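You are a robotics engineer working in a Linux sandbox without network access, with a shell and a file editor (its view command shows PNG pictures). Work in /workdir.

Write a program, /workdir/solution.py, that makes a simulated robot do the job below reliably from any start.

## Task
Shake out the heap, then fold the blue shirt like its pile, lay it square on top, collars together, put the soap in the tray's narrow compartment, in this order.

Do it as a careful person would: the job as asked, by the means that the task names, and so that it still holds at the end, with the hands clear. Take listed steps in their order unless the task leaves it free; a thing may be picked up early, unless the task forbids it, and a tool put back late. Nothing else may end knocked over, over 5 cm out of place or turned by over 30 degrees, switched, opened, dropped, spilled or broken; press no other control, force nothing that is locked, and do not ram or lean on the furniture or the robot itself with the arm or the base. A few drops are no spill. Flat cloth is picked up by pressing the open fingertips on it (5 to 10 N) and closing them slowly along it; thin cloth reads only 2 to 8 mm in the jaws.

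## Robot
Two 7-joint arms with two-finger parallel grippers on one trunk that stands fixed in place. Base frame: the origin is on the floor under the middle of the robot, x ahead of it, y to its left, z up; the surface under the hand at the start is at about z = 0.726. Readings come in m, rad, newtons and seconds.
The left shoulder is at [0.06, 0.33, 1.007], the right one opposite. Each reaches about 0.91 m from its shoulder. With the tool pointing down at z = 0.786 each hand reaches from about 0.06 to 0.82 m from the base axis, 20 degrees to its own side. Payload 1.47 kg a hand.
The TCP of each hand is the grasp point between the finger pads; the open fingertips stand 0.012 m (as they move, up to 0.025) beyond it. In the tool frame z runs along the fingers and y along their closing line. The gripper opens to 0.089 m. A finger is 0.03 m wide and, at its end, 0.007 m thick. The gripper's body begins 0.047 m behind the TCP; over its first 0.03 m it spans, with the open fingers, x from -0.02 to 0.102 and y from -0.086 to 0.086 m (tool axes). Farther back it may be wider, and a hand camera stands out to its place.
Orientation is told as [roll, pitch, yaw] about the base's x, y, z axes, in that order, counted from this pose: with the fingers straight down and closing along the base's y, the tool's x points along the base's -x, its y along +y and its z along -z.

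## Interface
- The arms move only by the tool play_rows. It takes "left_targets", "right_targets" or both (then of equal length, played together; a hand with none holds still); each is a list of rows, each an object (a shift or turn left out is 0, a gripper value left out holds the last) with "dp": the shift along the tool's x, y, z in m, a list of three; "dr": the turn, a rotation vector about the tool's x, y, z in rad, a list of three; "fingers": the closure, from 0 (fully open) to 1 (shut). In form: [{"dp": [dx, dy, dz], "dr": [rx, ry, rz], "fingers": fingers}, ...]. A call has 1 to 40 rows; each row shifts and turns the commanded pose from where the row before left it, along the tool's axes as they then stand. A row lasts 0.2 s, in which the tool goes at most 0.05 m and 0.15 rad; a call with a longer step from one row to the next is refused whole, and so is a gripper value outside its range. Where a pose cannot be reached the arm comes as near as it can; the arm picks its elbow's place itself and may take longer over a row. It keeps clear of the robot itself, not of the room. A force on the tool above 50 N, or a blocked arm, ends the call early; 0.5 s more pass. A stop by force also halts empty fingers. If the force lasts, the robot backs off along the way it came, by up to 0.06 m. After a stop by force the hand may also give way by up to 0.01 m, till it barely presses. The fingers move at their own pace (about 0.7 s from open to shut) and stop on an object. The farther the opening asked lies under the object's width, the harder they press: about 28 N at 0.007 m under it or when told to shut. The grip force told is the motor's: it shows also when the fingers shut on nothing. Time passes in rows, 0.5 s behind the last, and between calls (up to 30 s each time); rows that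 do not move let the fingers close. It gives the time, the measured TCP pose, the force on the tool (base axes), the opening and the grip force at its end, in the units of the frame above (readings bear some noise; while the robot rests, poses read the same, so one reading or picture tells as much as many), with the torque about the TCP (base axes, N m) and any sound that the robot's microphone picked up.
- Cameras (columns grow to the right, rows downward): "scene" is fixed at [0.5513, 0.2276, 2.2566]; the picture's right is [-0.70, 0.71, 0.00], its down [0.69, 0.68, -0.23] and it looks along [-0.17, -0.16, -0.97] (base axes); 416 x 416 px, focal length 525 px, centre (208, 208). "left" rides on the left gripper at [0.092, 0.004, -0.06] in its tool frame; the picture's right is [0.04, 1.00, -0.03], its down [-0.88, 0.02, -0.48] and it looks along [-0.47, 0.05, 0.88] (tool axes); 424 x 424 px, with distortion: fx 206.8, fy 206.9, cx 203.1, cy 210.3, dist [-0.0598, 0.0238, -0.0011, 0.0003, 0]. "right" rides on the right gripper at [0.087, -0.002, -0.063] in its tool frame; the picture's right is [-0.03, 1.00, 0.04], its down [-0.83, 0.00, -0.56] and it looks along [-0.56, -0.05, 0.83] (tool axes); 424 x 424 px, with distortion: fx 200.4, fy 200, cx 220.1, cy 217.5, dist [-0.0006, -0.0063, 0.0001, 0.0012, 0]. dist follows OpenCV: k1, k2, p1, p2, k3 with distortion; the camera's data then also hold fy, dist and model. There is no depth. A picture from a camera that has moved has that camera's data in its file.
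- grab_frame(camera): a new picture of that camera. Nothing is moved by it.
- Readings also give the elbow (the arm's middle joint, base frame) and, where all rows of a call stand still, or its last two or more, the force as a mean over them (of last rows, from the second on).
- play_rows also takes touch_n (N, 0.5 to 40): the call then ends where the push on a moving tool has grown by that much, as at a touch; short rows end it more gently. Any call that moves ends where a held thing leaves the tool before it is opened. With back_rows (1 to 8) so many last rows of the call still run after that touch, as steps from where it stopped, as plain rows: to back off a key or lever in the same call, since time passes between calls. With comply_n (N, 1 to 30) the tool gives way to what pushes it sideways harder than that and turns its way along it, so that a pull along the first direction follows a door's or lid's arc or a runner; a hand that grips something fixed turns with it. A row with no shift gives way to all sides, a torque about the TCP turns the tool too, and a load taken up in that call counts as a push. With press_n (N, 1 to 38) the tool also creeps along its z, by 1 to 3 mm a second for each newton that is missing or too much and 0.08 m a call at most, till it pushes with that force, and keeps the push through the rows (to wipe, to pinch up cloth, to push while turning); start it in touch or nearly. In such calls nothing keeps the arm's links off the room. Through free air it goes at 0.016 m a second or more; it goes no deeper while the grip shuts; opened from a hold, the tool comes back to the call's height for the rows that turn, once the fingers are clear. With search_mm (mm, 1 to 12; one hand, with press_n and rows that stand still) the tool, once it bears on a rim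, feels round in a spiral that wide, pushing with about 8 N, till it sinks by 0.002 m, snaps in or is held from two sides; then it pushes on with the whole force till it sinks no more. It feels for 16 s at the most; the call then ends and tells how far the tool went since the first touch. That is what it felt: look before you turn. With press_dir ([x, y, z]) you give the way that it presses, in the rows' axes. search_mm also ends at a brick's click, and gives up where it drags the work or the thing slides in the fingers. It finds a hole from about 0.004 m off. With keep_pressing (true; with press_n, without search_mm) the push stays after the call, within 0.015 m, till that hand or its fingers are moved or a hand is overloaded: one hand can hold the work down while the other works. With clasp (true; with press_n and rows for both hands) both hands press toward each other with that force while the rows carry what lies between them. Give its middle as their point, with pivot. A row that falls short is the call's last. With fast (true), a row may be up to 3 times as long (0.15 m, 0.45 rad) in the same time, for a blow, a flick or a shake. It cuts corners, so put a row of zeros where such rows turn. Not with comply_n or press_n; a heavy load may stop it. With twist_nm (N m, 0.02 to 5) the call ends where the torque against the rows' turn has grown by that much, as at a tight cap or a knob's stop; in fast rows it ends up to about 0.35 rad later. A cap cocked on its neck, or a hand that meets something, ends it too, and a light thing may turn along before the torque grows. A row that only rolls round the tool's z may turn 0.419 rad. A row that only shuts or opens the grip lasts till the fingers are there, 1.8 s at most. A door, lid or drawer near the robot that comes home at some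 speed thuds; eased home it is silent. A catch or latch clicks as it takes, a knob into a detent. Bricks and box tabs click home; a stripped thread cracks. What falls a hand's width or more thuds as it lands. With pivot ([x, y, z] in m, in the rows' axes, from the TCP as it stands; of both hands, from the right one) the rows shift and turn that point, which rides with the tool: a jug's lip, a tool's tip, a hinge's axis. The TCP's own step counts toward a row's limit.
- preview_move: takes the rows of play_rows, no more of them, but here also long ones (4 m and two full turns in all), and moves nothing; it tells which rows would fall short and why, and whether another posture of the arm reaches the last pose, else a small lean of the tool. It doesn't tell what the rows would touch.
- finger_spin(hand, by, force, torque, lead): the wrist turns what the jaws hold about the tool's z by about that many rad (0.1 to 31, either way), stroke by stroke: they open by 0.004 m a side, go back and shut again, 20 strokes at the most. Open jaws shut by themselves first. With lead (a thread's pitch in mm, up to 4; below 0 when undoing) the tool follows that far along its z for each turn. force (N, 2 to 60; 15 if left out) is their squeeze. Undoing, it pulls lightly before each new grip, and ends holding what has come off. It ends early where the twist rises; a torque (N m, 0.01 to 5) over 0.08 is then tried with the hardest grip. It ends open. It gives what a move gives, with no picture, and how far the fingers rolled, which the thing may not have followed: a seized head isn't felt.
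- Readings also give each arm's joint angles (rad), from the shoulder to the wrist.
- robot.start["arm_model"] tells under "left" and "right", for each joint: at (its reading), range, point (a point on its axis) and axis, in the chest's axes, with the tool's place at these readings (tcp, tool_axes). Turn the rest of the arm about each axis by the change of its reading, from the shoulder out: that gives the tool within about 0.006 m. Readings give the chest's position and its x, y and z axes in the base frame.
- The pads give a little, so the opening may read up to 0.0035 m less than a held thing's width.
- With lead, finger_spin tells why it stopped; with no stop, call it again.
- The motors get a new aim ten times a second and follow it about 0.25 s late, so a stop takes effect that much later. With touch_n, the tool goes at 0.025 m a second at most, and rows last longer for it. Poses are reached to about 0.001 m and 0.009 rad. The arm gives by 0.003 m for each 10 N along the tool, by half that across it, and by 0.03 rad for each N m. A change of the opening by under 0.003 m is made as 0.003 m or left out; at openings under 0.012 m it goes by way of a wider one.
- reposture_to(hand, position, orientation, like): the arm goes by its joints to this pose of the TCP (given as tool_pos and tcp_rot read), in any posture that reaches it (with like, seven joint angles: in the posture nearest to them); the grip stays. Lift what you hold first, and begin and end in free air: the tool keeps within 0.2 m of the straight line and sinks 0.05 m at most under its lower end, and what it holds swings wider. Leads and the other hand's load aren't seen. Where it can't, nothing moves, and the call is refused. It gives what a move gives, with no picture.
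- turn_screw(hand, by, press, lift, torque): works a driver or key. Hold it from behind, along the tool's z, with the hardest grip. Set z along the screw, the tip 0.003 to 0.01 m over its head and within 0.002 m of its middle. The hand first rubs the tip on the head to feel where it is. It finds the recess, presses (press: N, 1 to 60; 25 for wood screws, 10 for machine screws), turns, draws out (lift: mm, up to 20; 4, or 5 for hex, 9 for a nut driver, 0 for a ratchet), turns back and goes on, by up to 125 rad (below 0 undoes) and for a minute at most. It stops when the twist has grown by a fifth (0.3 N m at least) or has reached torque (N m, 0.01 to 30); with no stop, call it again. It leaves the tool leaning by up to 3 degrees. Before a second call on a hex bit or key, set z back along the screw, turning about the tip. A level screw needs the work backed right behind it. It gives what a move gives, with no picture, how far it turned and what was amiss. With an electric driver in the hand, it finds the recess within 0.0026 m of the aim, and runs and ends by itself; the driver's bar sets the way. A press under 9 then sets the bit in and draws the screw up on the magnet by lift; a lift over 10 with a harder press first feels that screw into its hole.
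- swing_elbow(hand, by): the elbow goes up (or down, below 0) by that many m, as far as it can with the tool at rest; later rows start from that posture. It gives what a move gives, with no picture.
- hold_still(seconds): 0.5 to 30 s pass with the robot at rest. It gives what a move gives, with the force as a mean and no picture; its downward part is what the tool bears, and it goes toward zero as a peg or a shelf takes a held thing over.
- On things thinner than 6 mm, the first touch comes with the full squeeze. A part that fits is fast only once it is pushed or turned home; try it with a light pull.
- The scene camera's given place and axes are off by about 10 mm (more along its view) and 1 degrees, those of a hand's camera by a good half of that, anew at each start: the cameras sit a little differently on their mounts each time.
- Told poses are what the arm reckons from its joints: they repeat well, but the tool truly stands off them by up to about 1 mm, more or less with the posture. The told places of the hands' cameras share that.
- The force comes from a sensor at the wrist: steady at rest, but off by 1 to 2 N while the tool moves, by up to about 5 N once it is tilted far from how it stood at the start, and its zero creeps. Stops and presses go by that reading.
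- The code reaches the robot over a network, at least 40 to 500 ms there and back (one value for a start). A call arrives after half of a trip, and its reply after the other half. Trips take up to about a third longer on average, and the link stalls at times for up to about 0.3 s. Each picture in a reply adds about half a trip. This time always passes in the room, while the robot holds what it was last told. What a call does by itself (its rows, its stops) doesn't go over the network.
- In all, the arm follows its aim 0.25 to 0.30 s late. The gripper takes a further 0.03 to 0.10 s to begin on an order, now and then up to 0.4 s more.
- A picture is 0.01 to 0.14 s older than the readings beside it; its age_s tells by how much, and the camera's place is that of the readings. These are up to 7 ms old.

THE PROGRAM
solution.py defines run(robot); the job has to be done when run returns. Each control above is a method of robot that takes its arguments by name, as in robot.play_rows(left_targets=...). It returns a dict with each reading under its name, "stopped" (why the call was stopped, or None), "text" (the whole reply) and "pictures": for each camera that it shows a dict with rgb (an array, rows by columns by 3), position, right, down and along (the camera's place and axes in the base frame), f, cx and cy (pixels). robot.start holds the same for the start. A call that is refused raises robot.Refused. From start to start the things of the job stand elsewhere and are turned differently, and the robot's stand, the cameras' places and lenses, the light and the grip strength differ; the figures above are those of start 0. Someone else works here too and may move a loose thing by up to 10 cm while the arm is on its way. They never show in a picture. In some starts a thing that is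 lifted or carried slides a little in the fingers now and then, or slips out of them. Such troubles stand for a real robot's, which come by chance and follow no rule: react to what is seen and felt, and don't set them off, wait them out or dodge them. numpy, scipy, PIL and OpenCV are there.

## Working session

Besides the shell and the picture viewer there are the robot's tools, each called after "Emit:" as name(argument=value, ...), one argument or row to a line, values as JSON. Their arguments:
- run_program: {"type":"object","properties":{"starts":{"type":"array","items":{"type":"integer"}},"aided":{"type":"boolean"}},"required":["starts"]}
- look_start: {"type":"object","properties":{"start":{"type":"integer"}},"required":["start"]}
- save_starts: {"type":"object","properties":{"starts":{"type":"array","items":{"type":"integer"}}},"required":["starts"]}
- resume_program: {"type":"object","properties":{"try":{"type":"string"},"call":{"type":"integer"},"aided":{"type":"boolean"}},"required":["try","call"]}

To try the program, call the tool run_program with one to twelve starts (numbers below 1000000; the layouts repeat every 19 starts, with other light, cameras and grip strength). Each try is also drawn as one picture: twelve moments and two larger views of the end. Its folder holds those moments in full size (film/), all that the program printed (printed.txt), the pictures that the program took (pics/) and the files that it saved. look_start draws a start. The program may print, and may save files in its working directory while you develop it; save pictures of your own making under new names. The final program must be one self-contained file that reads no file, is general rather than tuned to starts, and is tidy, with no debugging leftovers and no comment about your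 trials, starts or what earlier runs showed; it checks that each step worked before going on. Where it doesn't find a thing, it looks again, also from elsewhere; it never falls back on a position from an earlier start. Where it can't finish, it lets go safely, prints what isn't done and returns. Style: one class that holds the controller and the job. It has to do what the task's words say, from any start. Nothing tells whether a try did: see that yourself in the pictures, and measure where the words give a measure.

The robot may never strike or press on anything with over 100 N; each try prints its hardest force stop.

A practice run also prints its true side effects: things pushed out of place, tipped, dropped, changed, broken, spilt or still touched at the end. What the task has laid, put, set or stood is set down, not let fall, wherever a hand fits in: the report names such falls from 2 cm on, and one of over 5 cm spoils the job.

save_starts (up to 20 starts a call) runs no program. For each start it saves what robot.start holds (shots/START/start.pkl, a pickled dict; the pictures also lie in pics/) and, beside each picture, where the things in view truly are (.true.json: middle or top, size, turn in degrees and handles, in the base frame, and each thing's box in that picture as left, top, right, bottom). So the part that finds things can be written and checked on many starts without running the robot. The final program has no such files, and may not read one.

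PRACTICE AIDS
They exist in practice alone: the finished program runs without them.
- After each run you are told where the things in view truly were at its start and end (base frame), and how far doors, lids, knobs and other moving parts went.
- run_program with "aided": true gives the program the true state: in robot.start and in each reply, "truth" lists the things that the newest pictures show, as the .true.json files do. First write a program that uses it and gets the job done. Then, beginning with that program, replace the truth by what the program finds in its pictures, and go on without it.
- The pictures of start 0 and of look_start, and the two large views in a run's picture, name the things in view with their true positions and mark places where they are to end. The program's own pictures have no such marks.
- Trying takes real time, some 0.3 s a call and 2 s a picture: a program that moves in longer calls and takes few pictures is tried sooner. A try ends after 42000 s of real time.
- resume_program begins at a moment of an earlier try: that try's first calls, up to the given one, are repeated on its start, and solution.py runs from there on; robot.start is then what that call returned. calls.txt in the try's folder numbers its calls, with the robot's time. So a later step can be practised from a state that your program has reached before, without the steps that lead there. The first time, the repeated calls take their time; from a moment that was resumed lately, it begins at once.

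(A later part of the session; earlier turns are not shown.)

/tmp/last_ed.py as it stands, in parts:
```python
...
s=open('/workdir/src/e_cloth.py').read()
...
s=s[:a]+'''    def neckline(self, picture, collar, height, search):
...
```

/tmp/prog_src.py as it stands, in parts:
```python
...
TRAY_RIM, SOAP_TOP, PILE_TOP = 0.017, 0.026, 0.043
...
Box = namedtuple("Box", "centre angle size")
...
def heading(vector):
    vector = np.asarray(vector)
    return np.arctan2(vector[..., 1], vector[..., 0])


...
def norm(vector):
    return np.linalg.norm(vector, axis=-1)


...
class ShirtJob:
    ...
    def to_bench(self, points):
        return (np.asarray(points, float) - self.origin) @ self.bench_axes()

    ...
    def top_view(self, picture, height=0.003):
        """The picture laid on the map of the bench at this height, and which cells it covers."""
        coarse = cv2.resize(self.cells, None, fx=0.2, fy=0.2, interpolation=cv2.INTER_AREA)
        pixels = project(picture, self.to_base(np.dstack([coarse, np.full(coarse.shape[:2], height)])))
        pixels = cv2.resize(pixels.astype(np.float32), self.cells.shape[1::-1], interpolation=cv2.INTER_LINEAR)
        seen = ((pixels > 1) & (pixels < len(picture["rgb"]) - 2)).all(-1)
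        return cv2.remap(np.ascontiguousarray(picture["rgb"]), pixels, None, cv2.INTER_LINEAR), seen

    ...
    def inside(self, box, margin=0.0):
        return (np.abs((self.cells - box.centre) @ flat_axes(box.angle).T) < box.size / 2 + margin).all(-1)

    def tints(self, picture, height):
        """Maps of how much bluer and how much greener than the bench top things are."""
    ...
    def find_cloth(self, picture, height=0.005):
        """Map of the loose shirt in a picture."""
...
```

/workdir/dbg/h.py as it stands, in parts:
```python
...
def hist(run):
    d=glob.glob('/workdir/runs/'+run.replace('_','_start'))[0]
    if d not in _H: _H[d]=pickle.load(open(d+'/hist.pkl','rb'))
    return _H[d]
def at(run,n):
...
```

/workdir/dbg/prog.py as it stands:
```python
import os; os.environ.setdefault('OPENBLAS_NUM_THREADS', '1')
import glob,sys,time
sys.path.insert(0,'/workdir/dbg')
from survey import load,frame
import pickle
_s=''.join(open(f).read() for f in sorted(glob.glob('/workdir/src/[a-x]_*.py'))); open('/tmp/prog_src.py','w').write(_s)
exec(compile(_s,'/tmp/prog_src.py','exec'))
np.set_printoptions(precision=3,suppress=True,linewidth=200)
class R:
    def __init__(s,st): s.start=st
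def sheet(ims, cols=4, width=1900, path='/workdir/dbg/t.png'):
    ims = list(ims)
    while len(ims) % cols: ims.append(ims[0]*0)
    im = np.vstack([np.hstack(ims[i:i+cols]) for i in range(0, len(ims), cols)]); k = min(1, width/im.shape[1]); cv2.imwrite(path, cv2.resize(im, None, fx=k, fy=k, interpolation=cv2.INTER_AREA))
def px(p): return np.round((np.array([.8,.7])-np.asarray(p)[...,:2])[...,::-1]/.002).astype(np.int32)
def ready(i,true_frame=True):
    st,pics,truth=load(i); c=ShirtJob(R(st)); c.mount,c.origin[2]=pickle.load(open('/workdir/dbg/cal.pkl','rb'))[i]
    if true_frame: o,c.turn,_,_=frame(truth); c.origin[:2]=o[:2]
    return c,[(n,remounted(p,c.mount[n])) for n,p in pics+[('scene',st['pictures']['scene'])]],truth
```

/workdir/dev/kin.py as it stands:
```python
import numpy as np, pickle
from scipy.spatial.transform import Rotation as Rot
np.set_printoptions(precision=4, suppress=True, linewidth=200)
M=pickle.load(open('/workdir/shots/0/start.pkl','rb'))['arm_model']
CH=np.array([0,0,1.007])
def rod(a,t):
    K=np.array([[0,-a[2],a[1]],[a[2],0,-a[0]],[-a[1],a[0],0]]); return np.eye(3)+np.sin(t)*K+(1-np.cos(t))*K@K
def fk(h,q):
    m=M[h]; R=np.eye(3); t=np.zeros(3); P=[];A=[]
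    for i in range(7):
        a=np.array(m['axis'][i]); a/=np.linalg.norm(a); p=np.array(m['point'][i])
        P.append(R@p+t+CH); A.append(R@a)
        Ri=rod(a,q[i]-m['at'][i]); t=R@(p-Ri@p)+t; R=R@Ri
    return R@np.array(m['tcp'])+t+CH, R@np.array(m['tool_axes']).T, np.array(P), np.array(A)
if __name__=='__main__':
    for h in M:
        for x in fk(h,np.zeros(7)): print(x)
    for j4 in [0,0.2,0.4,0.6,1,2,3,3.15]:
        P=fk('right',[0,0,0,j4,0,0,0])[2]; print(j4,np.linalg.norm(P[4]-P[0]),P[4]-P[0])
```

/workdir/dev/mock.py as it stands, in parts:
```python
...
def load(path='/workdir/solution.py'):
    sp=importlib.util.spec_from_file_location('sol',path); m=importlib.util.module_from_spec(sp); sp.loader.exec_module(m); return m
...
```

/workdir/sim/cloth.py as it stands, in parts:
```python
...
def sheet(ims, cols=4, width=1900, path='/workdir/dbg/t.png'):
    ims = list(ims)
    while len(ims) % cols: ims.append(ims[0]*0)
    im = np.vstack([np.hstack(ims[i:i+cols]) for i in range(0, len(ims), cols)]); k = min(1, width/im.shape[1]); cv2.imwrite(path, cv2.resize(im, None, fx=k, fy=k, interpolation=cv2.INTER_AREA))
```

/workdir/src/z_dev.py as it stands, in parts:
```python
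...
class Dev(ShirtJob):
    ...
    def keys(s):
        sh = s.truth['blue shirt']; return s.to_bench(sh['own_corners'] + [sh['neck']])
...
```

View /workdir/dbg/t.png

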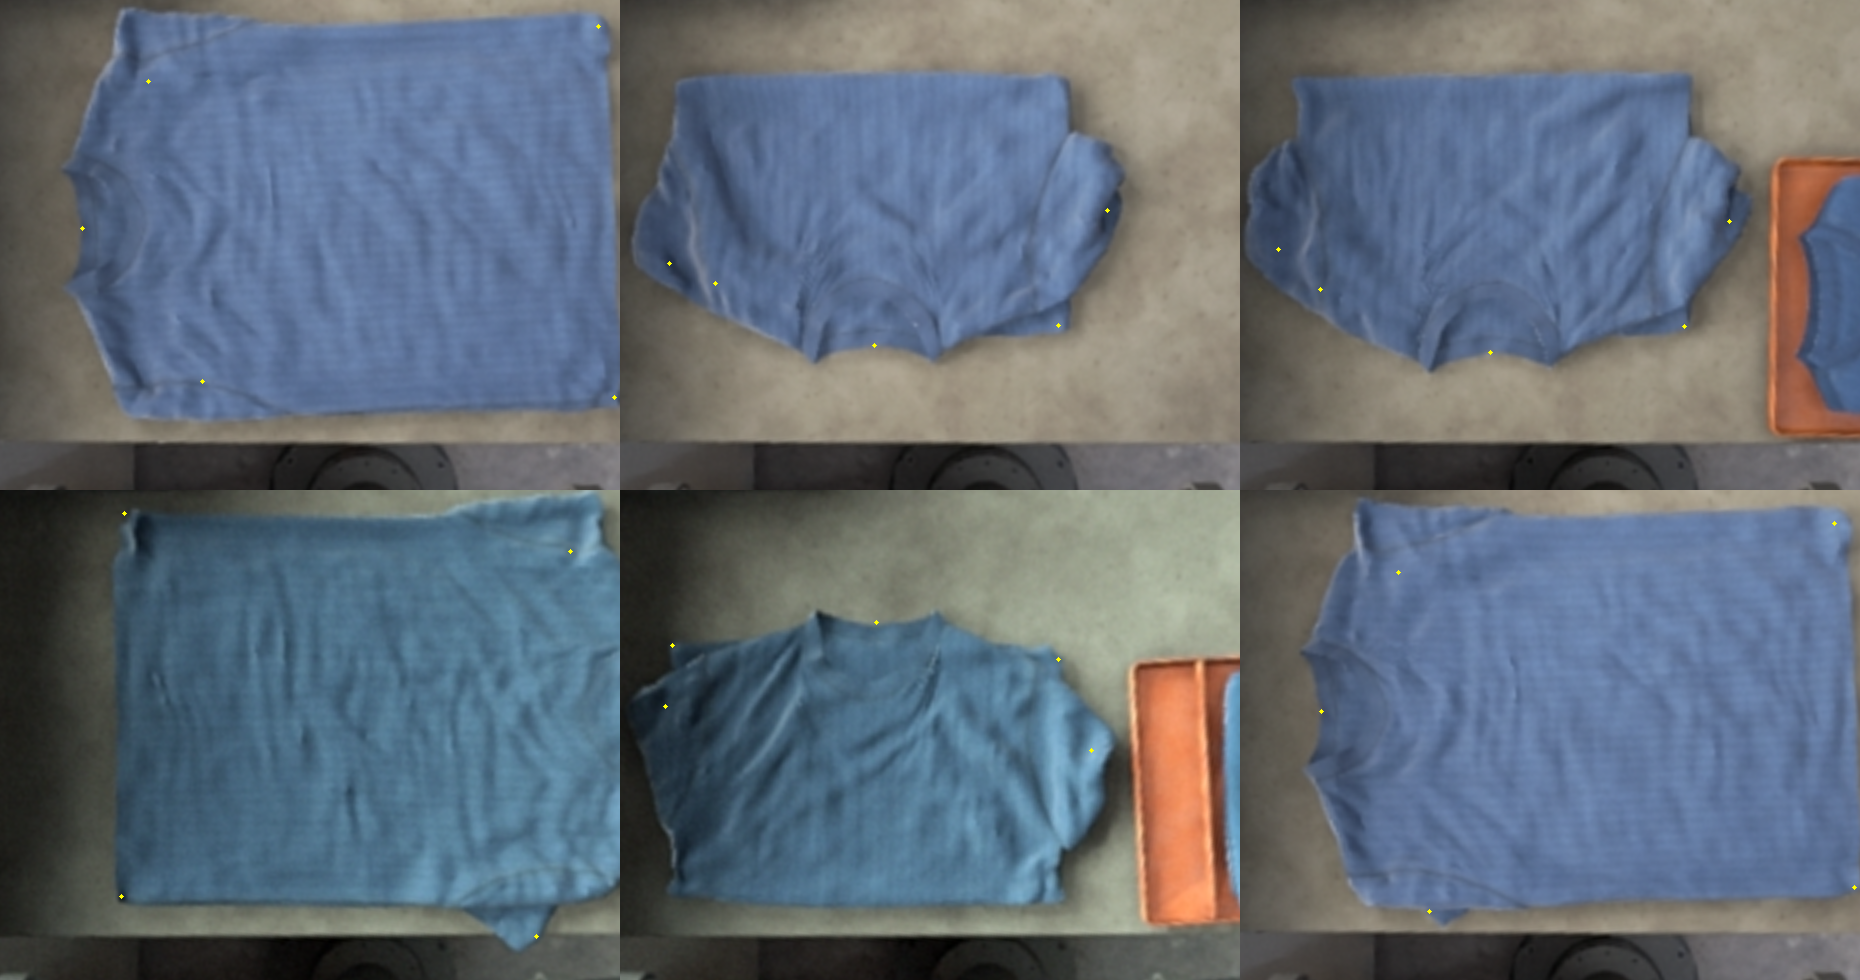

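```bash
cd /workdir/dbg; python3 - <<'E'
from h import *
for i in range(19):
    c,shots,truth=ready(i); n=truth["tray's narrow compartment"]; s=c.to_bench(c.shoulder['right']); r=c.to_bench(n['top'])[:2]-[.04,0]
    print(i,s,c.to_bench(c.shoulder['left'])[:2],r,round(norm(r-s[:2]),3),round(heading(r-s[:2]),2),n['top'],n['yaw'])
st=load(0)[0]
for j in st['arm_model']['right']['joints'] if 'joints' in st['arm_model']['right'] else [st['arm_model']['right']]: print(j)
H=hist('024_28'); print(H[214][2]['stopped']); print(H[199][2]['text'][-400:]); print(H[214][2]['text'][-500:])
for n in (171,173): print(H[n-1][2]['right_joint angles'])
H=hist('024_21')
for n in (249,251,276,278): print(H[n-1][2]['right_joint angles'])
E
cd ../sim; wc -l *.py; grep -n "def " fake.py kin.py 2>/dev/null
```

```text
0 [-0.248 -0.279  0.279] [-0.225  0.381] [ 0.05  -0.418] 0.329 -0.44 [0.403, -0.457, 0.73] -88.0
1 [-0.23  -0.156  0.271] [-0.207  0.504] [ 0.056 -0.415] 0.386 -0.74 [0.395, -0.578, 0.741] -88.0
2 [-0.25  -0.241  0.279] [-0.227  0.419] [ 0.038 -0.426] 0.342 -0.57 [0.394, -0.504, 0.732] -88.0
3 [-0.242 -0.302  0.266] [-0.288  0.357] [ 0.061 -0.411] 0.322 -0.35 [0.394, -0.463, 0.744] -94.0
4 [-0.334 -0.229  0.267] [-0.276  0.429] [ 0.054 -0.416] 0.43 -0.45 [0.502, -0.479, 0.741] -85.0
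5 [-0.122 -0.168  0.282] [-0.156  0.491] [ 0.047 -0.42 ] 0.304 -0.98 [0.255, -0.593, 0.733] -93.0
6 [-0.185 -0.403  0.278] [-0.277  0.251] [ 0.05  -0.419] 0.235 -0.07 [0.33, -0.384, 0.733] -98.0
7 [-0.242 -0.271  0.275] [-0.311  0.386] [ 0.045 -0.422] 0.324 -0.49 [0.369, -0.515, 0.735] -96.0
8 [-0.204 -0.279  0.27 ] [-0.25   0.379] [ 0.05  -0.419] 0.29 -0.5 [0.343, -0.49, 0.742] -94.0
9 [-0.203 -0.23   0.273] [-0.261  0.427] [ 0.048 -0.419] 0.314 -0.64 [0.334, -0.543, 0.738] -95.0
10 [-0.209 -0.196  0.271] [-0.301  0.457] [ 0.05  -0.418] 0.341 -0.71 [0.325, -0.591, 0.741] -98.0
11 [-0.127 -0.25   0.269] [-0.104  0.41 ] [ 0.049 -0.419] 0.245 -0.77 [0.282, -0.492, 0.743] -88.0
12 [-0.252 -0.358  0.277] [-0.298  0.301] [ 0.035 -0.43 ] 0.297 -0.25 [0.382, -0.425, 0.732] -94.0
13 [-0.281 -0.175  0.277] [-0.178  0.477] [ 0.051 -0.419] 0.412 -0.63 [0.466, -0.513, 0.735] -81.0
14 [-0.157 -0.089  0.286] [-0.134  0.57 ] [ 0.062 -0.408] 0.387 -0.97 [0.33, -0.64, 0.725] -88.0
15 [-0.214 -0.256  0.282] [-0.26   0.402] [ 0.04  -0.427] 0.306 -0.59 [0.341, -0.521, 0.728] -94.0
16 [-0.189 -0.142  0.276] [-0.178  0.518] [ 0.047 -0.419] 0.365 -0.87 [0.341, -0.603, 0.735] -89.0
17 [-0.278 -0.24   0.286] [-0.221  0.418] [ 0.045 -0.422] 0.371 -0.51 [0.438, -0.48, 0.725] -85.0
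18 [-0.119 -0.146  0.279] [-0.119  0.514] [ 0.047 -0.422] 0.323 -1.03 [0.266, -0.607, 0.733] -90.0
{'at': [1.40918, -0.5154, -0.87389, 2.21587, -0.40404, 1.29381, -2.42095], 'range': [[-3.05433, 3.05433], [-2.02458, 2.05949], [-3.05433, 3.05433], [-0.05236, 3.15905], [-3.05433, 3.05433], [-1.65806, 3.10669], [-3.05433, 3.05433]], 'point': [[0.06, -0.33, 0.0], [0.06, -0.33, 0.0], [0.0368, -0.4725, 0.2549], [0.0812, -0.4501, 0.2715], [0.3638, -0.243, 0.2476], [0.3638, -0.243, 0.2476], [0.4213, -0.1928, 0.1508]], 'axis': [[0.0, 0.0, 1.0], [-0.987, 0.161, 0.0], [-0.0793, -0.4864, 0.8701], [-0.526, 0.7619, 0.378], [0.7243, 0.6342, -0.2704], [-0.6589, 0.7523, -0.0006], [0.0028, 0.0017, -1.0]], 'slides': [False, False, False, False, False, False, False], 'tcp': [0.4217, -0.1926, 0.001], 'tool_axes': [[-1.0, 0.0014, -0.0028], [0.0014, 1.0, 0.0017], [0.0028, 0.0017, -1.0]]}
stopped in row 17 (right hand): the force on the tool passed its limit at 76 N (the readings are from after the stop); the commanded pose is now the measured one
t_wrist_force: [-1.0, 2.5, -0.1]
right_torque: [0.05, -0.04, -0.12]
right_gripper_width: 0.0892
right_finger_force: 0.0
right_joint angles: [0.384, -0.091, -1.134, 2.993, 0.241, -0.03, -0.565]
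right_elbow: [0.0742, -0.376, 1.3009]
right joints allow a turn about the tool's z of: [4.189, -3.665]
chest position: [0.0001, 0.0001, 1.0071]
chest axes: [[1.0, 0.0, 0.0], [0.0, 1.0, 0.0], [0.0, 0.0, 1.0]]
force: 0.6
right_joint angles: [0.056, -0.07, -0.791, 2.993, 0.124, 0.03, -0.288]
right_elbow: [0.0791, -0.366, 1.3019]
right joints allow a turn about the tool's z of: [3.665, -3.84]
chest position: [-0.0001, -0.0, 1.0071]
chest axes: [[1.0, 0.0, 0.0002], [0.0, 1.0, 0.0001], [-0.0002, -0.0001, 1.0]]
stops so far: 1, the hardest at 76 N
stopped in row 17 (right hand): the force on the tool passed its limit at 76 N (the readings are from after the stop); the commanded pose is now the measured one
[-0.792, -0.093, -0.042, 2.806, 0.572, 0.463, -1.957]
[-0.375, 0.318, 0.813, 2.456, -0.752, 0.695, 2.297]
[-0.719, -0.052, 0.108, 2.908, -0.401, 0.042, 0.461]
[-1.696, 1.059, 1.098, 1.826, -0.836, 1.004, -1.478]
[-0.674, 0.543, -0.028, 1.874, 0.042, 0.826, 0.127]
[-0.255, 0.094, -0.269, 2.744, 0.398, 0.269, 1.822]
  260 cloth.py
   25 gen.py
  185 jit.py
   62 lab.py
   11 r1.py
    7 sh.py
  117 standin.py
   13 t1.py
   14 t2.py
   14 t3.py
   18 t4.py
   13 t5.py
   12 t6.py
   18 tfit.py
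   10 tj.py
    7 v1.py
  786 total
```

```bash
cd /workdir; grep -l -i "turn_tray\|def .*tray" runs/0[01]*_start15/solution.py runs/02*/solution.py | tr '\n' ' '; for r in 014 015 016 017 018 019 020; do echo == $r; grep -i "tray" runs/${r}_start15/log.txt | cut -c1-220 | head -12; done; cd dbg; python3 - <<'E'
from h import *
for run,ns in (('024_28',(173,200)),('024_21',(251,278))):
    for n in ns: print(hist(run)[n-1][2]['right_torque'],hist(run)[n-1][2]['right_finger_force'])
for run in ('022_3','022_12'):
    for i,e in enumerate(hist(run)):
        if e[0]=='play_rows' and 'right_targets' in e[1] and 'left_targets' not in e[1] and len(e[1]['right_targets'])>15 and e[2]['right_gripper_width']>.08: print(run,i+1,e[2]['right_torque'],e[2]['right_wrist_force'],e[2]['right_joint angles'])
E
cat ../sim/standin.py | cut -c1-260; cat ../sim/r1.py /tmp/fold.txt
```

```text
runs/021_start12/solution.py runs/021_start6/solution.py runs/022_start0/solution.py runs/022_start12/solution.py runs/022_start3/solution.py runs/023_start23/solution.py runs/023_start25/solution.py runs/023_start37/solution.py runs/024_start21/solution.py runs/024_start28/solution.py runs/024_start29/solution.py == 014
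== 015
== 016
== 017
== 018
== 019
== 020
[0.2, 1.89, 2.68] 1.8
[0.05, -0.04, -0.12] 0.0
[-0.11, 0.0, -2.27] 0.6
[-0.07, 0.05, 1.64] 0.1
022_3 165 [0.18, 0.35, 1.58] [-2.3, -1.6, 4.9] [-1.712, -0.422, 2.234, 2.409, 0.377, 0.545, 1.454]
022_12 173 [0.16, -0.19, 1.98] [-2.7, -0.1, 1.6] [0.138, 0.504, 0.36, 2.087, -0.529, 0.665, 2.138]
"""local stand-in robot: arm kinematics + local cloth + crude pictures"""
import sys, os; sys.path[:0] = ['/workdir/sim', '/workdir/dev']
import cloth as C
from cloth import X, N, UV, PLY, cv2
from mock import *
def unit(a): return np.array([np.cos(a), np.sin(a)])
def ax(a): return np.array([unit(a), unit(a+np.pi/2)])
def quad(b): return b[0]+np.array([[1, 1], [1, -1], [-1, -1], [-1, 1]])*b[2]/2@ax(b[1])
def wrap(a): return (a+np.pi) % (2*np.pi)-np.pi
def key(x, y): return X[np.linalg.norm(UV-[x, y], axis=1).argmin(), :3].astype(float)
class Robot(Mock):
    def __init__(s, i, seed=0, **par):
        s.start = pickle.load(open(f'/workdir/shots/{i}/start.pkl', 'rb')); L = pickle.load(open('/workdir/sim/layouts2.pkl', 'rb'))[i]
        s.o, s.a = L['origin'], L['turn']; s.B = Rot.from_rotvec([0, 0, s.a]).as_matrix(); s.tray = s.base([.3, -.41, 0])[:2]
        s.box = {k: list(L[k]) for k in ('tray', 'soap', 'basket')}; s.home = {k: list(v) for k, v in s.box.items()}
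        s.q = {h: np.array(s.start[h+'_joint angles']) for h in M}; s.w = {h: .089 for h in M}; s.t = 0; s.n = 0; s.warn = {}; s.active = 0
        s.cam = {}
        for h in M:
            p, R = fk(h, s.q[h])[:2]; c = s.start['pictures'][h]; s.cam[h] = {k: R.T@(np.array(c[k])-p*(k == 'position')) for k in ('position', 'right', 'down', 'along')}
        s.r = r = np.random.RandomState(seed); s.c = C.Cloth(**{**dict(muc=r.uniform(.4, .7), mut=r.uniform(.4, .6), bend=r.uniform(1.5e-6, 4e-6), th=.0035), **par})
        X[:] = pickle.load(open(f'/workdir/sim/data/{seed%200}.pkl', 'rb'))[0][0]; X[:N, :2] += [.02, .02]
        s.held = {h: None for h in M}; s.gap = dict(s.w); s.wake = 0; s.lag = {}; s.film = None; s.solids()
    def base(s, p): return np.asarray(p, float)@s.B.T+s.o
    def tip(s, h): p, R = fk(h, s.q[h])[:2]; return (p+.025*R[:, 2]-s.o)@s.B, s.B.T@R
    def pile(s): t = s.box['tray']; return t[0]+.028*unit(t[1]), t[1], np.array([.35, .286])
    def solids(s):
        t, p, b = s.box['tray'], s.pile(), s.box['basket']; s.c.boxes([(t[0], t[1], t[2]/2-.01, .016, .4), (p[0], p[1], p[2]/2, .043, .6), (b[0], b[1], b[2]/2-.04, .05, .3)])
    def floor(s, p):
        b = s.pile(); f = .043*(abs(ax(b[1])@(p[:2]-b[0])) < b[2]/2).all()
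        return f+min(.0005*((np.linalg.norm(X[:N, :2]-p[:2], axis=1) < .02) & (X[:N, 2] < f+.05)).sum(), .006)
    def push(s, h): p = s.tip(h)[0]; return max(s.floor(p)-p[2]-.013*(s.w[h]/.089)**4, 0)*3300 if not s.held[h] else 0
    def reply(s, text=''):
        r = super().reply(text)
        for h in M: r[h+'_wrist_force'] = (s.B@(s.c.force(h)+[0, 0, s.push(h)])).tolist(); r[h+'_finger_force'] = 28*(bool(s.held[h]) or s.w[h] < .001)
        return r
    def jaws(s, h, want):
        p, R = s.tip(h); yaw = np.arctan2(R[1, 1], R[0, 1])+np.pi/2
        if s.held[h]:
            if want > s.w[h]+.004: s.c.release(h); s.wake = .6*(s.held[h][0] == 'cloth'); s.held[h] = None; s.gap[h] = s.w[h] = want
            return
        if want > .035: s.gap[h] = want
        b = s.box['basket']; rel = lambda k: (k, ax(yaw)@(s.box[k][0]-p[:2]), s.box[k][1]-yaw)
        if want < .046 < s.w[h] and p[2] < .024 and np.linalg.norm(p[:2]-s.box['soap'][0]) < .02: s.held[h] = rel('soap'); want = .046
        elif want < .002 < s.w[h]:
            if .02 < p[2] < .085 and abs((ax(b[1])@(p[:2]-b[0]))[1]+b[2][1]/2) < .02 and abs((ax(b[1])@(p[:2]-b[0]))[0]) < .14: s.held[h] = rel('basket'); want = .003
            elif p[2] < s.floor(p)+.02 and s.c.pinch(h, p, R, min(s.gap[h], .05)-.005):
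                s.held[h] = ('cloth',); want = .004; s.lag[h] = [p, p]
        s.w[h] = want
    def follow(s, dt):
        goals = {}
        for h in M:
            p, R = s.tip(h); yaw = np.arctan2(R[1, 1], R[0, 1])+np.pi/2; k = s.held[h]; t = s.box['tray']
            if k and k[0] == 'cloth': l = s.lag[h]; g = 1-.6**(dt/.04); l[0] = l[0]+g*(p-l[0]); l[1] = l[1]+g*(l[0]-l[1]); goals[h] = (l[1], R)
            elif k:
                b = s.box[k[0]]; so = s.box['soap']; loc = ax(b[1])@(so[0]-b[0]); a0 = b[1]; b[:2] = p[:2]+k[1]@ax(yaw), wrap(yaw+k[2])
                if k[0] == 'basket' and (abs(loc) < b[2]/2).all(): so[:2] = b[0]+loc@ax(b[1]), so[1]+b[1]-a0
            elif p[2] < .003 and s.w[h] > .08 and np.linalg.norm(p[:2]-t[0]+(t[2][0]/2-.003)*unit(t[1])) < .025:
                yaw += np.pi*(abs(wrap(yaw-t[1])) > 1.6); d = wrap(yaw-t[1]); s.side = getattr(s, 'side', 0) if abs(d) < .6 else np.sign(d)
                if d*s.side < .33: t[1] = wrap(yaw-.33*s.side); t[0] = p[:2]+(t[2][0]/2-.003)*unit(t[1])
        if goals or s.wake > 0:
            s.solids(); s.c.run(dt, goals); s.wake -= dt; s.active += dt
        s.t += dt
    def play_rows(s, fast=False, touch_n=None, **k):
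        s.n += 1; hs = [h for h in M if h+'_targets' in k]; cur = {h: fk(h, s.q[h])[:2] for h in hs}; stop = None; short = False
        assert 1 <= len(k[hs[0]+'_targets']) <= 40
        for i in range(len(k[hs[0]+'_targets'])):
            dt = .2; qs = {h: [] for h in hs}
            for h in hs:
                row = k[h+'_targets'][i]; p, R = cur[h]; dp = np.array(row['dp']); dr = np.array(row['dr']); q = s.q[h]
                assert np.linalg.norm(dp) <= (.15 if fast else .05) and np.linalg.norm(dr) <= (.45 if fast else .15), (dp, dr)
                for u in (.25, .5, .75, 1):
                    cur[h] = p+R@dp*u, R@Rot.from_rotvec(dr*u).as_matrix(); q = ik(h, q, *cur[h]); qs[h].append(q)
                e = np.linalg.norm(fk(h, q)[0]-cur[h][0]); short |= e > .02
                if e > .004: s.flag(h[0]+'short', e)
                if abs(s.q[h]-q).max() > .8: s.flag(h[0]+'whip', abs(s.q[h]-q).max())
                dt = max(dt, abs(s.q[h]-q).max()/1.5)
                if 'fingers' in row: assert 0 <= row['fingers'] <= 1; s.jaws(h, .089*(1-row['fingers']))
            for j in range(4):
                for h in hs: s.q[h] = qs[h][j]
                s.follow(dt/4)
                if max(s.push(h) for h in hs) > (touch_n or 50): stop = 'stopped by force'; break
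            s.check()
            if s.film is not None and s.c.grips: s.film.append((s.n, X.copy()))
            if stop or short: break
        for j in range(14): s.follow(.048)
        s.t += .3
        return {**s.reply(), 'stopped': stop}
    def grab_frame(s, camera):
        s.n += 1; s.t += .7; c = dict(s.start['pictures'][camera])
        if camera in M:
            p, R = fk(camera, s.q[camera])[:2]; c.update({k: R@v+p*(k == 'position') for k, v in s.cam[camera].items()}); c['dist'] = np.zeros(5); c['fy'] = c['f']
        eye = (c['position']-s.o)@s.B; im = np.zeros((C.RU, C.RV, 3), np.uint8); im[:] = 170, 155, 145
        def prism(b, top, col, foot=0):
            q = np.vstack([eye[:2]+(quad(b)-eye[:2])*(eye[2]-.003)/max(eye[2]-z, .02) for z in (foot, top)])
            cv2.fillConvexPoly(im, cv2.convexHull(np.int32(np.round(([.8, .7]-q)[:, ::-1]/.002*8))), col, shift=3)
        prism(s.box['basket'], .085, (110, 105, 105)); prism(s.box['tray'], .017, (215, 120, 45)); prism(s.pile(), .043, (100, 115, 170), .01); prism(s.box['soap'], .026, (70, 130, 85))
        z, a = s.c.view(eye=eye); m = z > -1; front = a[..., 2] > a[..., 3]; col = np.zeros(im.shape)+[110, 122, 185]; col[front] = 100, 135, 185
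        col[np.hypot(a[..., 0], (a[..., 1]-.668)*np.where(front, 1, 2.2)) < .098] = 55, 60, 110; col[a[..., 1] < .012] = 130, 110, 215; col[abs(a[..., 0]) > .243] *= [.8, 1.2, 1]
        z = np.maximum(z, 0); g = np.gradient(cv2.GaussianBlur(z, (0, 0), 1), .002); col *= np.clip(1+.35*(g[0]*.5+g[1])+40*np.minimum(z-cv2.GaussianBlur(z, (0, 0), 3), 0), .5, 1.3)[..., None]; im[m] = col[m].clip(0, 255)
        n = len(c['rgb']); j, i = np.meshgrid(np.arange(n)+.5, np.arange(n)+.5)
        d = (np.array(c['along'])+((j-c['cx'])/c['f'])[..., None]*c['right']+((i-c['cy'])/c['f'])[..., None]*c['down'])@s.B; hit = eye[:2]+d[..., :2]*(.003-eye[2])/np.minimum(d[..., 2:], -1e-3)
        c['rgb'] = cv2.remap(im, np.float32(([.8, .7]-hit)[..., ::-1]/.002), None, cv2.INTER_LINEAR, borderValue=(90, 85, 80))
        if camera in M: c['rgb'][330:] = 30; c['rgb'][245:, 70:150] = 30; c['rgb'][245:, 280:360] = 30
        K = s.base([key(*k) for k in ((-.241, 0), (.241, 0), (.368, .503), (-.368, .503), (0, .649))])
        return dict(pictures={camera: c}, truth=[dict(name='blue shirt', own_corners=K[:4].tolist(), neck=K[4].tolist(), lies_open='')], text='', stopped=None)
def controller(r, path='/workdir/solution.py'):
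    m = load(path)
    class Sim(m.Dev):
        def calibrate(s, shots): s.origin[2] = r.o[2]+.002
        def find_bench(s, *a): s.origin[:2] = r.o[:2]; s.turn = r.a
        def find_basket(s, *a): return m.Box(*r.box['basket']), .085
        stand_in = True
        def cleared(s):
            s.origin[:] = r.o; s.turn = r.a; s.tray = s.tray_home = m.Box(*r.box['tray']); s.pile = m.Box(*r.pile()); s.basket_home = m.Box(*r.box['basket']); s.basket_rim = .085
            b = r.box['basket']; v = .58-b[2][1]; b[:2] = np.array([min(s.farthest('left', v, .055, .005)-.075, .55), v])+b[2]/2, 0.; s.basket = m.Box(*b); r.box['soap'][:2] = b[0]-[.04, 0], 0.
            for h in M: s.reposture(h, s.rest_pose(h))
    return Sim(r), m
from standin import *
from multiprocessing import Pool
import traceback, shutil, time
def job(a):
    i, seed = a; d = f'/tmp/sim/{i}_{seed}'; shutil.rmtree(d, ignore_errors=True); os.makedirs(d); os.chdir(d); t = time.time()
    r = Robot(i, seed); c, m = controller(r); out = ''
    try: exec(sys.argv[1], {**vars(m), **globals(), 'c': c, 'r': r, 'm': m, 'seed': seed})
    except Exception: out = traceback.format_exc()[-330:]
    L = {int(l[1:l.index(']')]): l.split()[1] for l in open('log.txt') if l[0] == '[' and l[1:l.index(']')].isdigit()}
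    print(i, seed, 't=%.0f/%.0f real %.0f' % (r.t, r.active, time.time()-t), ' '.join(f'{n}{L.get(n,"")}:{k}={v}' for (n, k), v in r.warn.items()), out, flush=True)
if __name__ == '__main__': Pool(2).map(job, eval(sys.argv[2]), 1)
c.cleared(); m.SHIRT_LENGTH=.66; sd=1 if seed%2 else -1
r.c.flat((.27,.13-.31*sd),sd*np.pi/2); r.c.run(.3)
way=c.fold_across(np.array([.27,.13-.31*sd,sd*np.pi/2])); c.fold_onto_pile(way)
try: c.check_packet()
except Trouble as e: print(e)
X[:N,:2]+=3; c.tray_back(); c.store_soap(); c.basket_back(); c.picture("right"); c.show()
```

```bash
cd /workdir; ./lg 024_21 130 201 | grep -v -E "hang|shake" | cut -c1-170; cd dbg; python3 - <<'E'
from h import *
c,p,tr=at('024_29',2); v=c.top_view(p,TRAY_RIM)[0][...,::-1]; b,g=c.tints(p,TRAY_RIM)
m=np.dstack([(b>.4)*255,(b>.25)*120,((b<-.45)&(g<-.25))*255]).astype(np.uint8)
ims=[v,m]
for n in (19-1,):
    c,p,tr=at('024_29',n); ims+=[c.top_view(p,TRAY_RIM)[0][...,::-1]]
H=hist('024_21')
for n in range(136,200):
    if H[n-1][0]=='grab_frame': c,p,tr=at('024_21',n); v=c.top_view(p)[0][...,::-1].copy(); cv2.drawContours(v,cv2.findContours(c.find_cloth(p).astype(np.uint8),0,1)[0],-1,(0,255,0),1); cv2.putText(v,str(n),(5,30),0,1,(0,255,255),2); ims.append(v)
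sheet(ims,3)
E
```

```text
[132] pic left side_fold_line/locate_shirt .48
LET GO the doubled shirt does not lie square
[133] let_go/let_go 1s t=260.5 l:[.091 .17 .559] w=88.4 [.1 -.3 .4] r:[.157 -.36 .541] w=88.7 [-.1 .6 -.3]
[134] let_go/let_go 1s t=261.6 l:[.091 .17 .559] w=88.4 [-. -.4 .4] r:[.157 -.36 .541] w=88.7 [. .5 -.3]
[135] pic left spread_shirt/locate_shirt .48
FIT [-.192 .268 6.277] .130 .37
 best_grips ({'left': ([.17, .04]), 'right': ([.432, .048])}, (.3199999999999998), (.24632924673557638))
[138] spread_shirt/pinch 9s t=269.4 l:[.171 .04 .002] w=45.5 [-.5 .5 3.1] r:[.432 .048 .004] w=45.5 [-.6 .4 1.8]
[139] spread_shirt/pinch 10s t=270.3 l:[.172 .04 .002] w=46.1 [-1.2 1.7 6.1] r:[.432 .048 .003] w=45.5 [-1.2 -.1 3.9]
[140] spread_shirt/pinch 71s t=274.2 l:[.171 .041 .029] w=3.6 [1.5 .4 .1] r:[.431 .049 .028] w=3.6 [-1.4 .2 .2]
[144] lay_towards/lay 79s t=284.5 l:[.04 .127 .028] w=4.3 [-1.8 -17.8 .4] r:[.036 -.15 .025] w=4.0 [3. 17.8 -.2]
[145] lay/release 51s t=288.2 l:[.046 .113 .036] w=44.8 [-.1 .3 .3] r:[.042 -.145 .03] w=44.8 [-.1 .1 .3] left hand OOR: row 1 (row 1: the arm can't take that pose from t
[148] pic left spread_shirt/locate_shirt .5
FIT [.464 -.157 2.629] -.018 .84
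[151] hoist/pinch 10s t=300.3 r:[.45 -.132 .004] w=45.2 [.1 .2 .9]
[152] hoist/pinch 11s t=301.1 r:[.451 -.132 .002] w=45.2 [-1.4 -.4 4.5]
[153] hoist/pinch 105s t=308.1 r:[.45 -.132 .03] w=4.9 [-.5 .1 .9]
[154] trail/hoist 29s t=311.0 r:[.239 .219 .82] w=4.9 [-2.4 1.1 -.6]
[156] spread_shirt/trail 35s t=316.3 r:[.242 -.237 .358] w=4.9 [-.1 -.7 -.2]
[157] pic left spread_shirt/trail .11
LET GO no part of the shirt lies where it can be pinched
[158] let_go/let_go 22s t=318.6 l:[.154 .463 .377] w=74.9 [-.4 .1 .7] r:[.242 -.237 .358] w=34.7 [.2 -.3 .2]
[159] let_go/let_go 2s t=320.1 l:[.154 .463 .377] w=88.7 [-.4 .2 1.] r:[.242 -.237 .358] w=88.7 [-. -.5 .3]
[162] pic left spread_shirt/locate_shirt .17
[165] hoist/pinch 33s t=332.1 r:[.164 -.202 .013] w=47.5 [-3.7 -.1 21.5]
[166] hoist/pinch 20s t=333.0 r:[.163 -.202 .015] w=46.4 [-1.3 .5 12.8]
[167] hoist/pinch 80s t=336.7 r:[.16 -.204 .039] w=5.2 [-.2 . .4]
[168] trail/hoist 43s t=340.1 r:[.24 .222 .82] w=4.3 [-1.7 .8 -1.1]
[170] spread_shirt/trail 40s t=346.5 r:[.241 -.238 .358] w=4.3 [.2 -.2 -.7]
[171] pic left spread_shirt/trail .13
LET GO the shirt's end is not found
[172] let_go/let_go 39s t=350.0 l:[.199 .46 .5] w=88.7 [-.2 .2 .4] r:[.251 .14 .051] w=4.3 [.1 -.2 2.1]
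[173] let_go/let_go 31s t=351.8 row 1 (right hand): TOUCH r:[.251 .14 .033] w=4.3 [-.2 . 3.9]
[174] let_go/let_go 19s t=352.9 l:[.2 .46 .5] w=88.7 [. .1 .5] r:[.251 .139 .033] w=34.4 [.3 -.7 3.6]
[175] let_go/let_go 23s t=355.6 l:[.2 .46 .5] w=88.7 [-.2 .2 .8] r:[.251 .139 .198] w=88.7 [.1 -. .3]
[178] pic left spread_shirt/locate_shirt .2
[181] hoist/pinch 9s t=366.8 r:[.344 -.109 .005] w=45.2 [.1 .2 2.6]
[182] hoist/pinch 11s t=367.7 r:[.344 -.109 .004] w=45.2 [-.5 -.3 4.5]
[183] hoist/pinch 28s t=369.9 r:[.344 -.109 .031] w=4.0 [-.1 .4 .2]
[184] trail/hoist 32s t=372.6 r:[.24 .219 .822] w=3.6 [-2.3 .7 -.7]
[186] spread_shirt/trail 27s t=377.7 r:[.242 -.239 .359] w=3.6 [-. -.1 -.3]
[187] pic left spread_shirt/trail .21
[189] trail/pinch 15s t=382.6 l:[.308 .064 .003] w=44.8 [.3 -.6 1.8]
[190] trail/pinch 9s t=383.4 l:[.308 .064 .003] w=44.8 [-.7 .5 4.8]
[191] trail/pinch 49s t=387.3 l:[.308 .063 .028] w=3.2 [.3 -. .4]
[196] straighten/reposture 13s t=395.2 l:[.251 .46 .649] w=3.2 [-.2 -3.2 -.3]
[197] lay_towards/lay 53s t=400.1 l:[.029 .463 .023] w=3.2 [.6 -3.2 .9] r:[.03 -.141 .022] w=3.6 [.5 2.7 .2]
[198] lay/release 18s t=402.8 l:[.029 .463 .162] w=88.7 [-.1 -.4 .3] r:[.029 -.141 .163] w=88.4 [-.1 -.4 .2]
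[201] pic left spread_shirt/locate_shirt .71
FIT [.001 -.148 1.239] -.016 .27
 best_grips ({'left': ([.404, .322]), 'right': ([.206, -.2])}, (.5398967020049438), (.052376058235197656))
```

View /workdir/dbg/t.png

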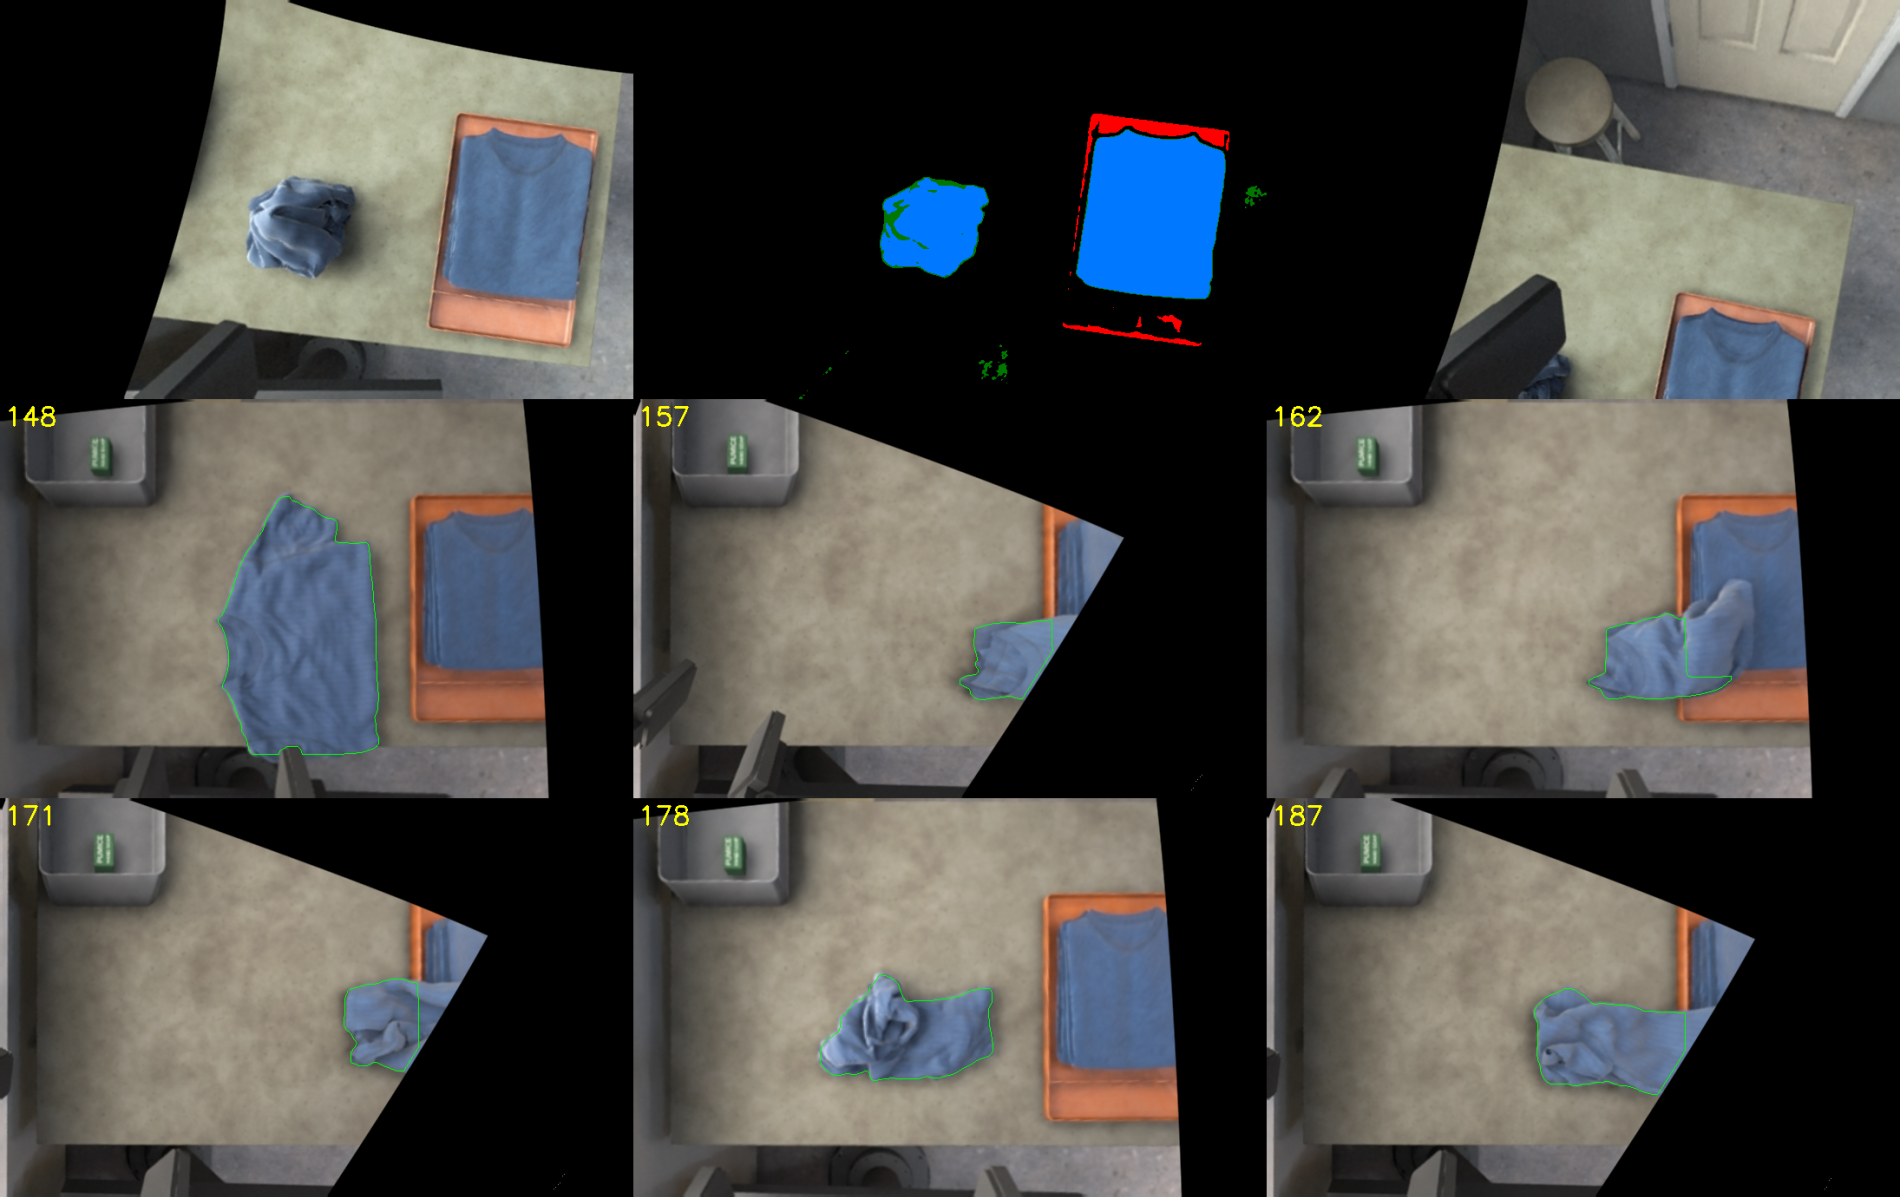

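```bash
cd /workdir/dbg; python3 - <<'E'
from h import *
H=hist('024_21')
print([(n,H[n-1][2].get('right_finger_force'),H[n-1][2].get('right_gripper_width')) for n in range(152,174)])
print(H[156][2].keys())
# tray colours
import re
rows=[]
def stats(name,c,p,tr):
    n=tr["tray's narrow compartment"]; b=Box(c.to_bench(n['top'])[:2],np.radians(n['yaw'])-c.turn,np.array([.24,.035])); B,G=c.tints(p,TRAY_RIM); m=c.inside(b)
    bench=(c.cells[...,0]>.05)&(c.cells[...,0]<.7)&(c.cells[...,1]>-.18)&(c.cells[...,1]<.3)&(B<.2)
    print(name,'blue',np.percentile(B[m],[50,90]),'green',np.percentile(G[m],[50,90]),'bench',np.percentile(B[bench],.5).round(2),np.percentile(G[bench],.5).round(2))
for i in range(19):
    c,shots,tr=ready(i); p=min([p for n,p in shots if n=='right'],key=lambda p:norm(c.to_bench(p['position'])-[.2,-.35,.66])); stats(i,c,p,tr)
for run in ('022_0','022_3','022_12','024_21','024_28','024_29'):
    c,p,tr=at(run,2); stats(run,c,p,tr)
E
```

```text
[(152, 0.6, 0.0452), (153, 4.0, 0.0049), (154, 4.0, 0.0049), (155, 4.2, 0.0049), (156, 3.8, 0.0049), (157, None, None), (158, 0.0, 0.0347), (159, 0.0, 0.0887), (160, 0.1, 0.0887), (161, 0.0, 0.0887), (162, None, None), (163, 0.0, 0.0887), (164, 0.0, 0.0887), (165, 5.2, 0.0475), (166, 2.9, 0.0464), (167, 14.5, 0.0052), (168, 22.8, 0.0043), (169, 23.4, 0.0043), (170, 22.8, 0.0043), (171, None, None), (172, 23.5, 0.0043), (173, 23.0, 0.0043)]
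dict_keys(['stopped', 'text', 'taken', 'truth', 'pictures'])
0 blue [-0.689 -0.628] green [-0.544 -0.512] bench -0.15 -0.08
1 blue [-0.721 -0.67 ] green [-0.309 -0.294] bench -0.04 -0.03
2 blue [-0.701 -0.597] green [-0.317 -0.242] bench -0.02 -0.02
3 blue [-0.927 -0.844] green [-0.423 -0.389] bench -0.04 -0.03
4 blue [-0.55 -0.43] green [-0.193 -0.14 ] bench -0.08 -0.06
5 blue [-0.838 -0.771] green [-0.408 -0.381] bench -0.04 -0.03
6 blue [-0.862 -0.809] green [-0.394 -0.377] bench -0.02 -0.02
7 blue [-0.587 -0.551] green [-0.414 -0.396] bench -0.03 -0.02
8 blue [-0.655 -0.62 ] green [-0.356 -0.343] bench -0.03 -0.02
9 blue [-0.894 -0.839] green [-0.418 -0.402] bench -0.03 -0.03
10 blue [-0.836 -0.731] green [-0.47  -0.412] bench -0.04 -0.04
11 blue [-0.661 -0.605] green [-0.427 -0.39 ] bench -0.04 -0.03
12 blue [-0.507 -0.473] green [-0.353 -0.334] bench -0.03 -0.03
13 blue [-1.068 -0.903] green [-0.394 -0.307] bench -0.03 -0.02
14 blue [-0.963 -0.889] green [-0.378 -0.358] bench -0.03 -0.03
15 blue [-1.04 -0.97] green [-0.32  -0.292] bench -0.04 -0.02
16 blue [-0.733 -0.686] green [-0.435 -0.416] bench -0.03 -0.02
17 blue [-0.783 -0.735] green [-0.386 -0.368] bench -0.03 -0.04
18 blue [-1.119 -1.007] green [-0.505 -0.466] bench -0.11 -0.07
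022_0 blue [-0.657 -0.596] green [-0.525 -0.493] bench -0.77 -0.6
022_3 blue [-0.866 -0.783] green [-0.404 -0.356] bench -0.79 -0.43
022_12 blue [-0.506 -0.462] green [-0.351 -0.328] bench -0.59 -0.41
024_21 blue [-0.571 -0.537] green [-0.383 -0.368] bench -0.27 -0.19
024_28 blue [-0.889 -0.807] green [-0.513 -0.474] bench -0.05 -0.04
024_29 blue [-0.421 -0.395] green [-0.373 -0.358] bench -0.05 -0.03
```

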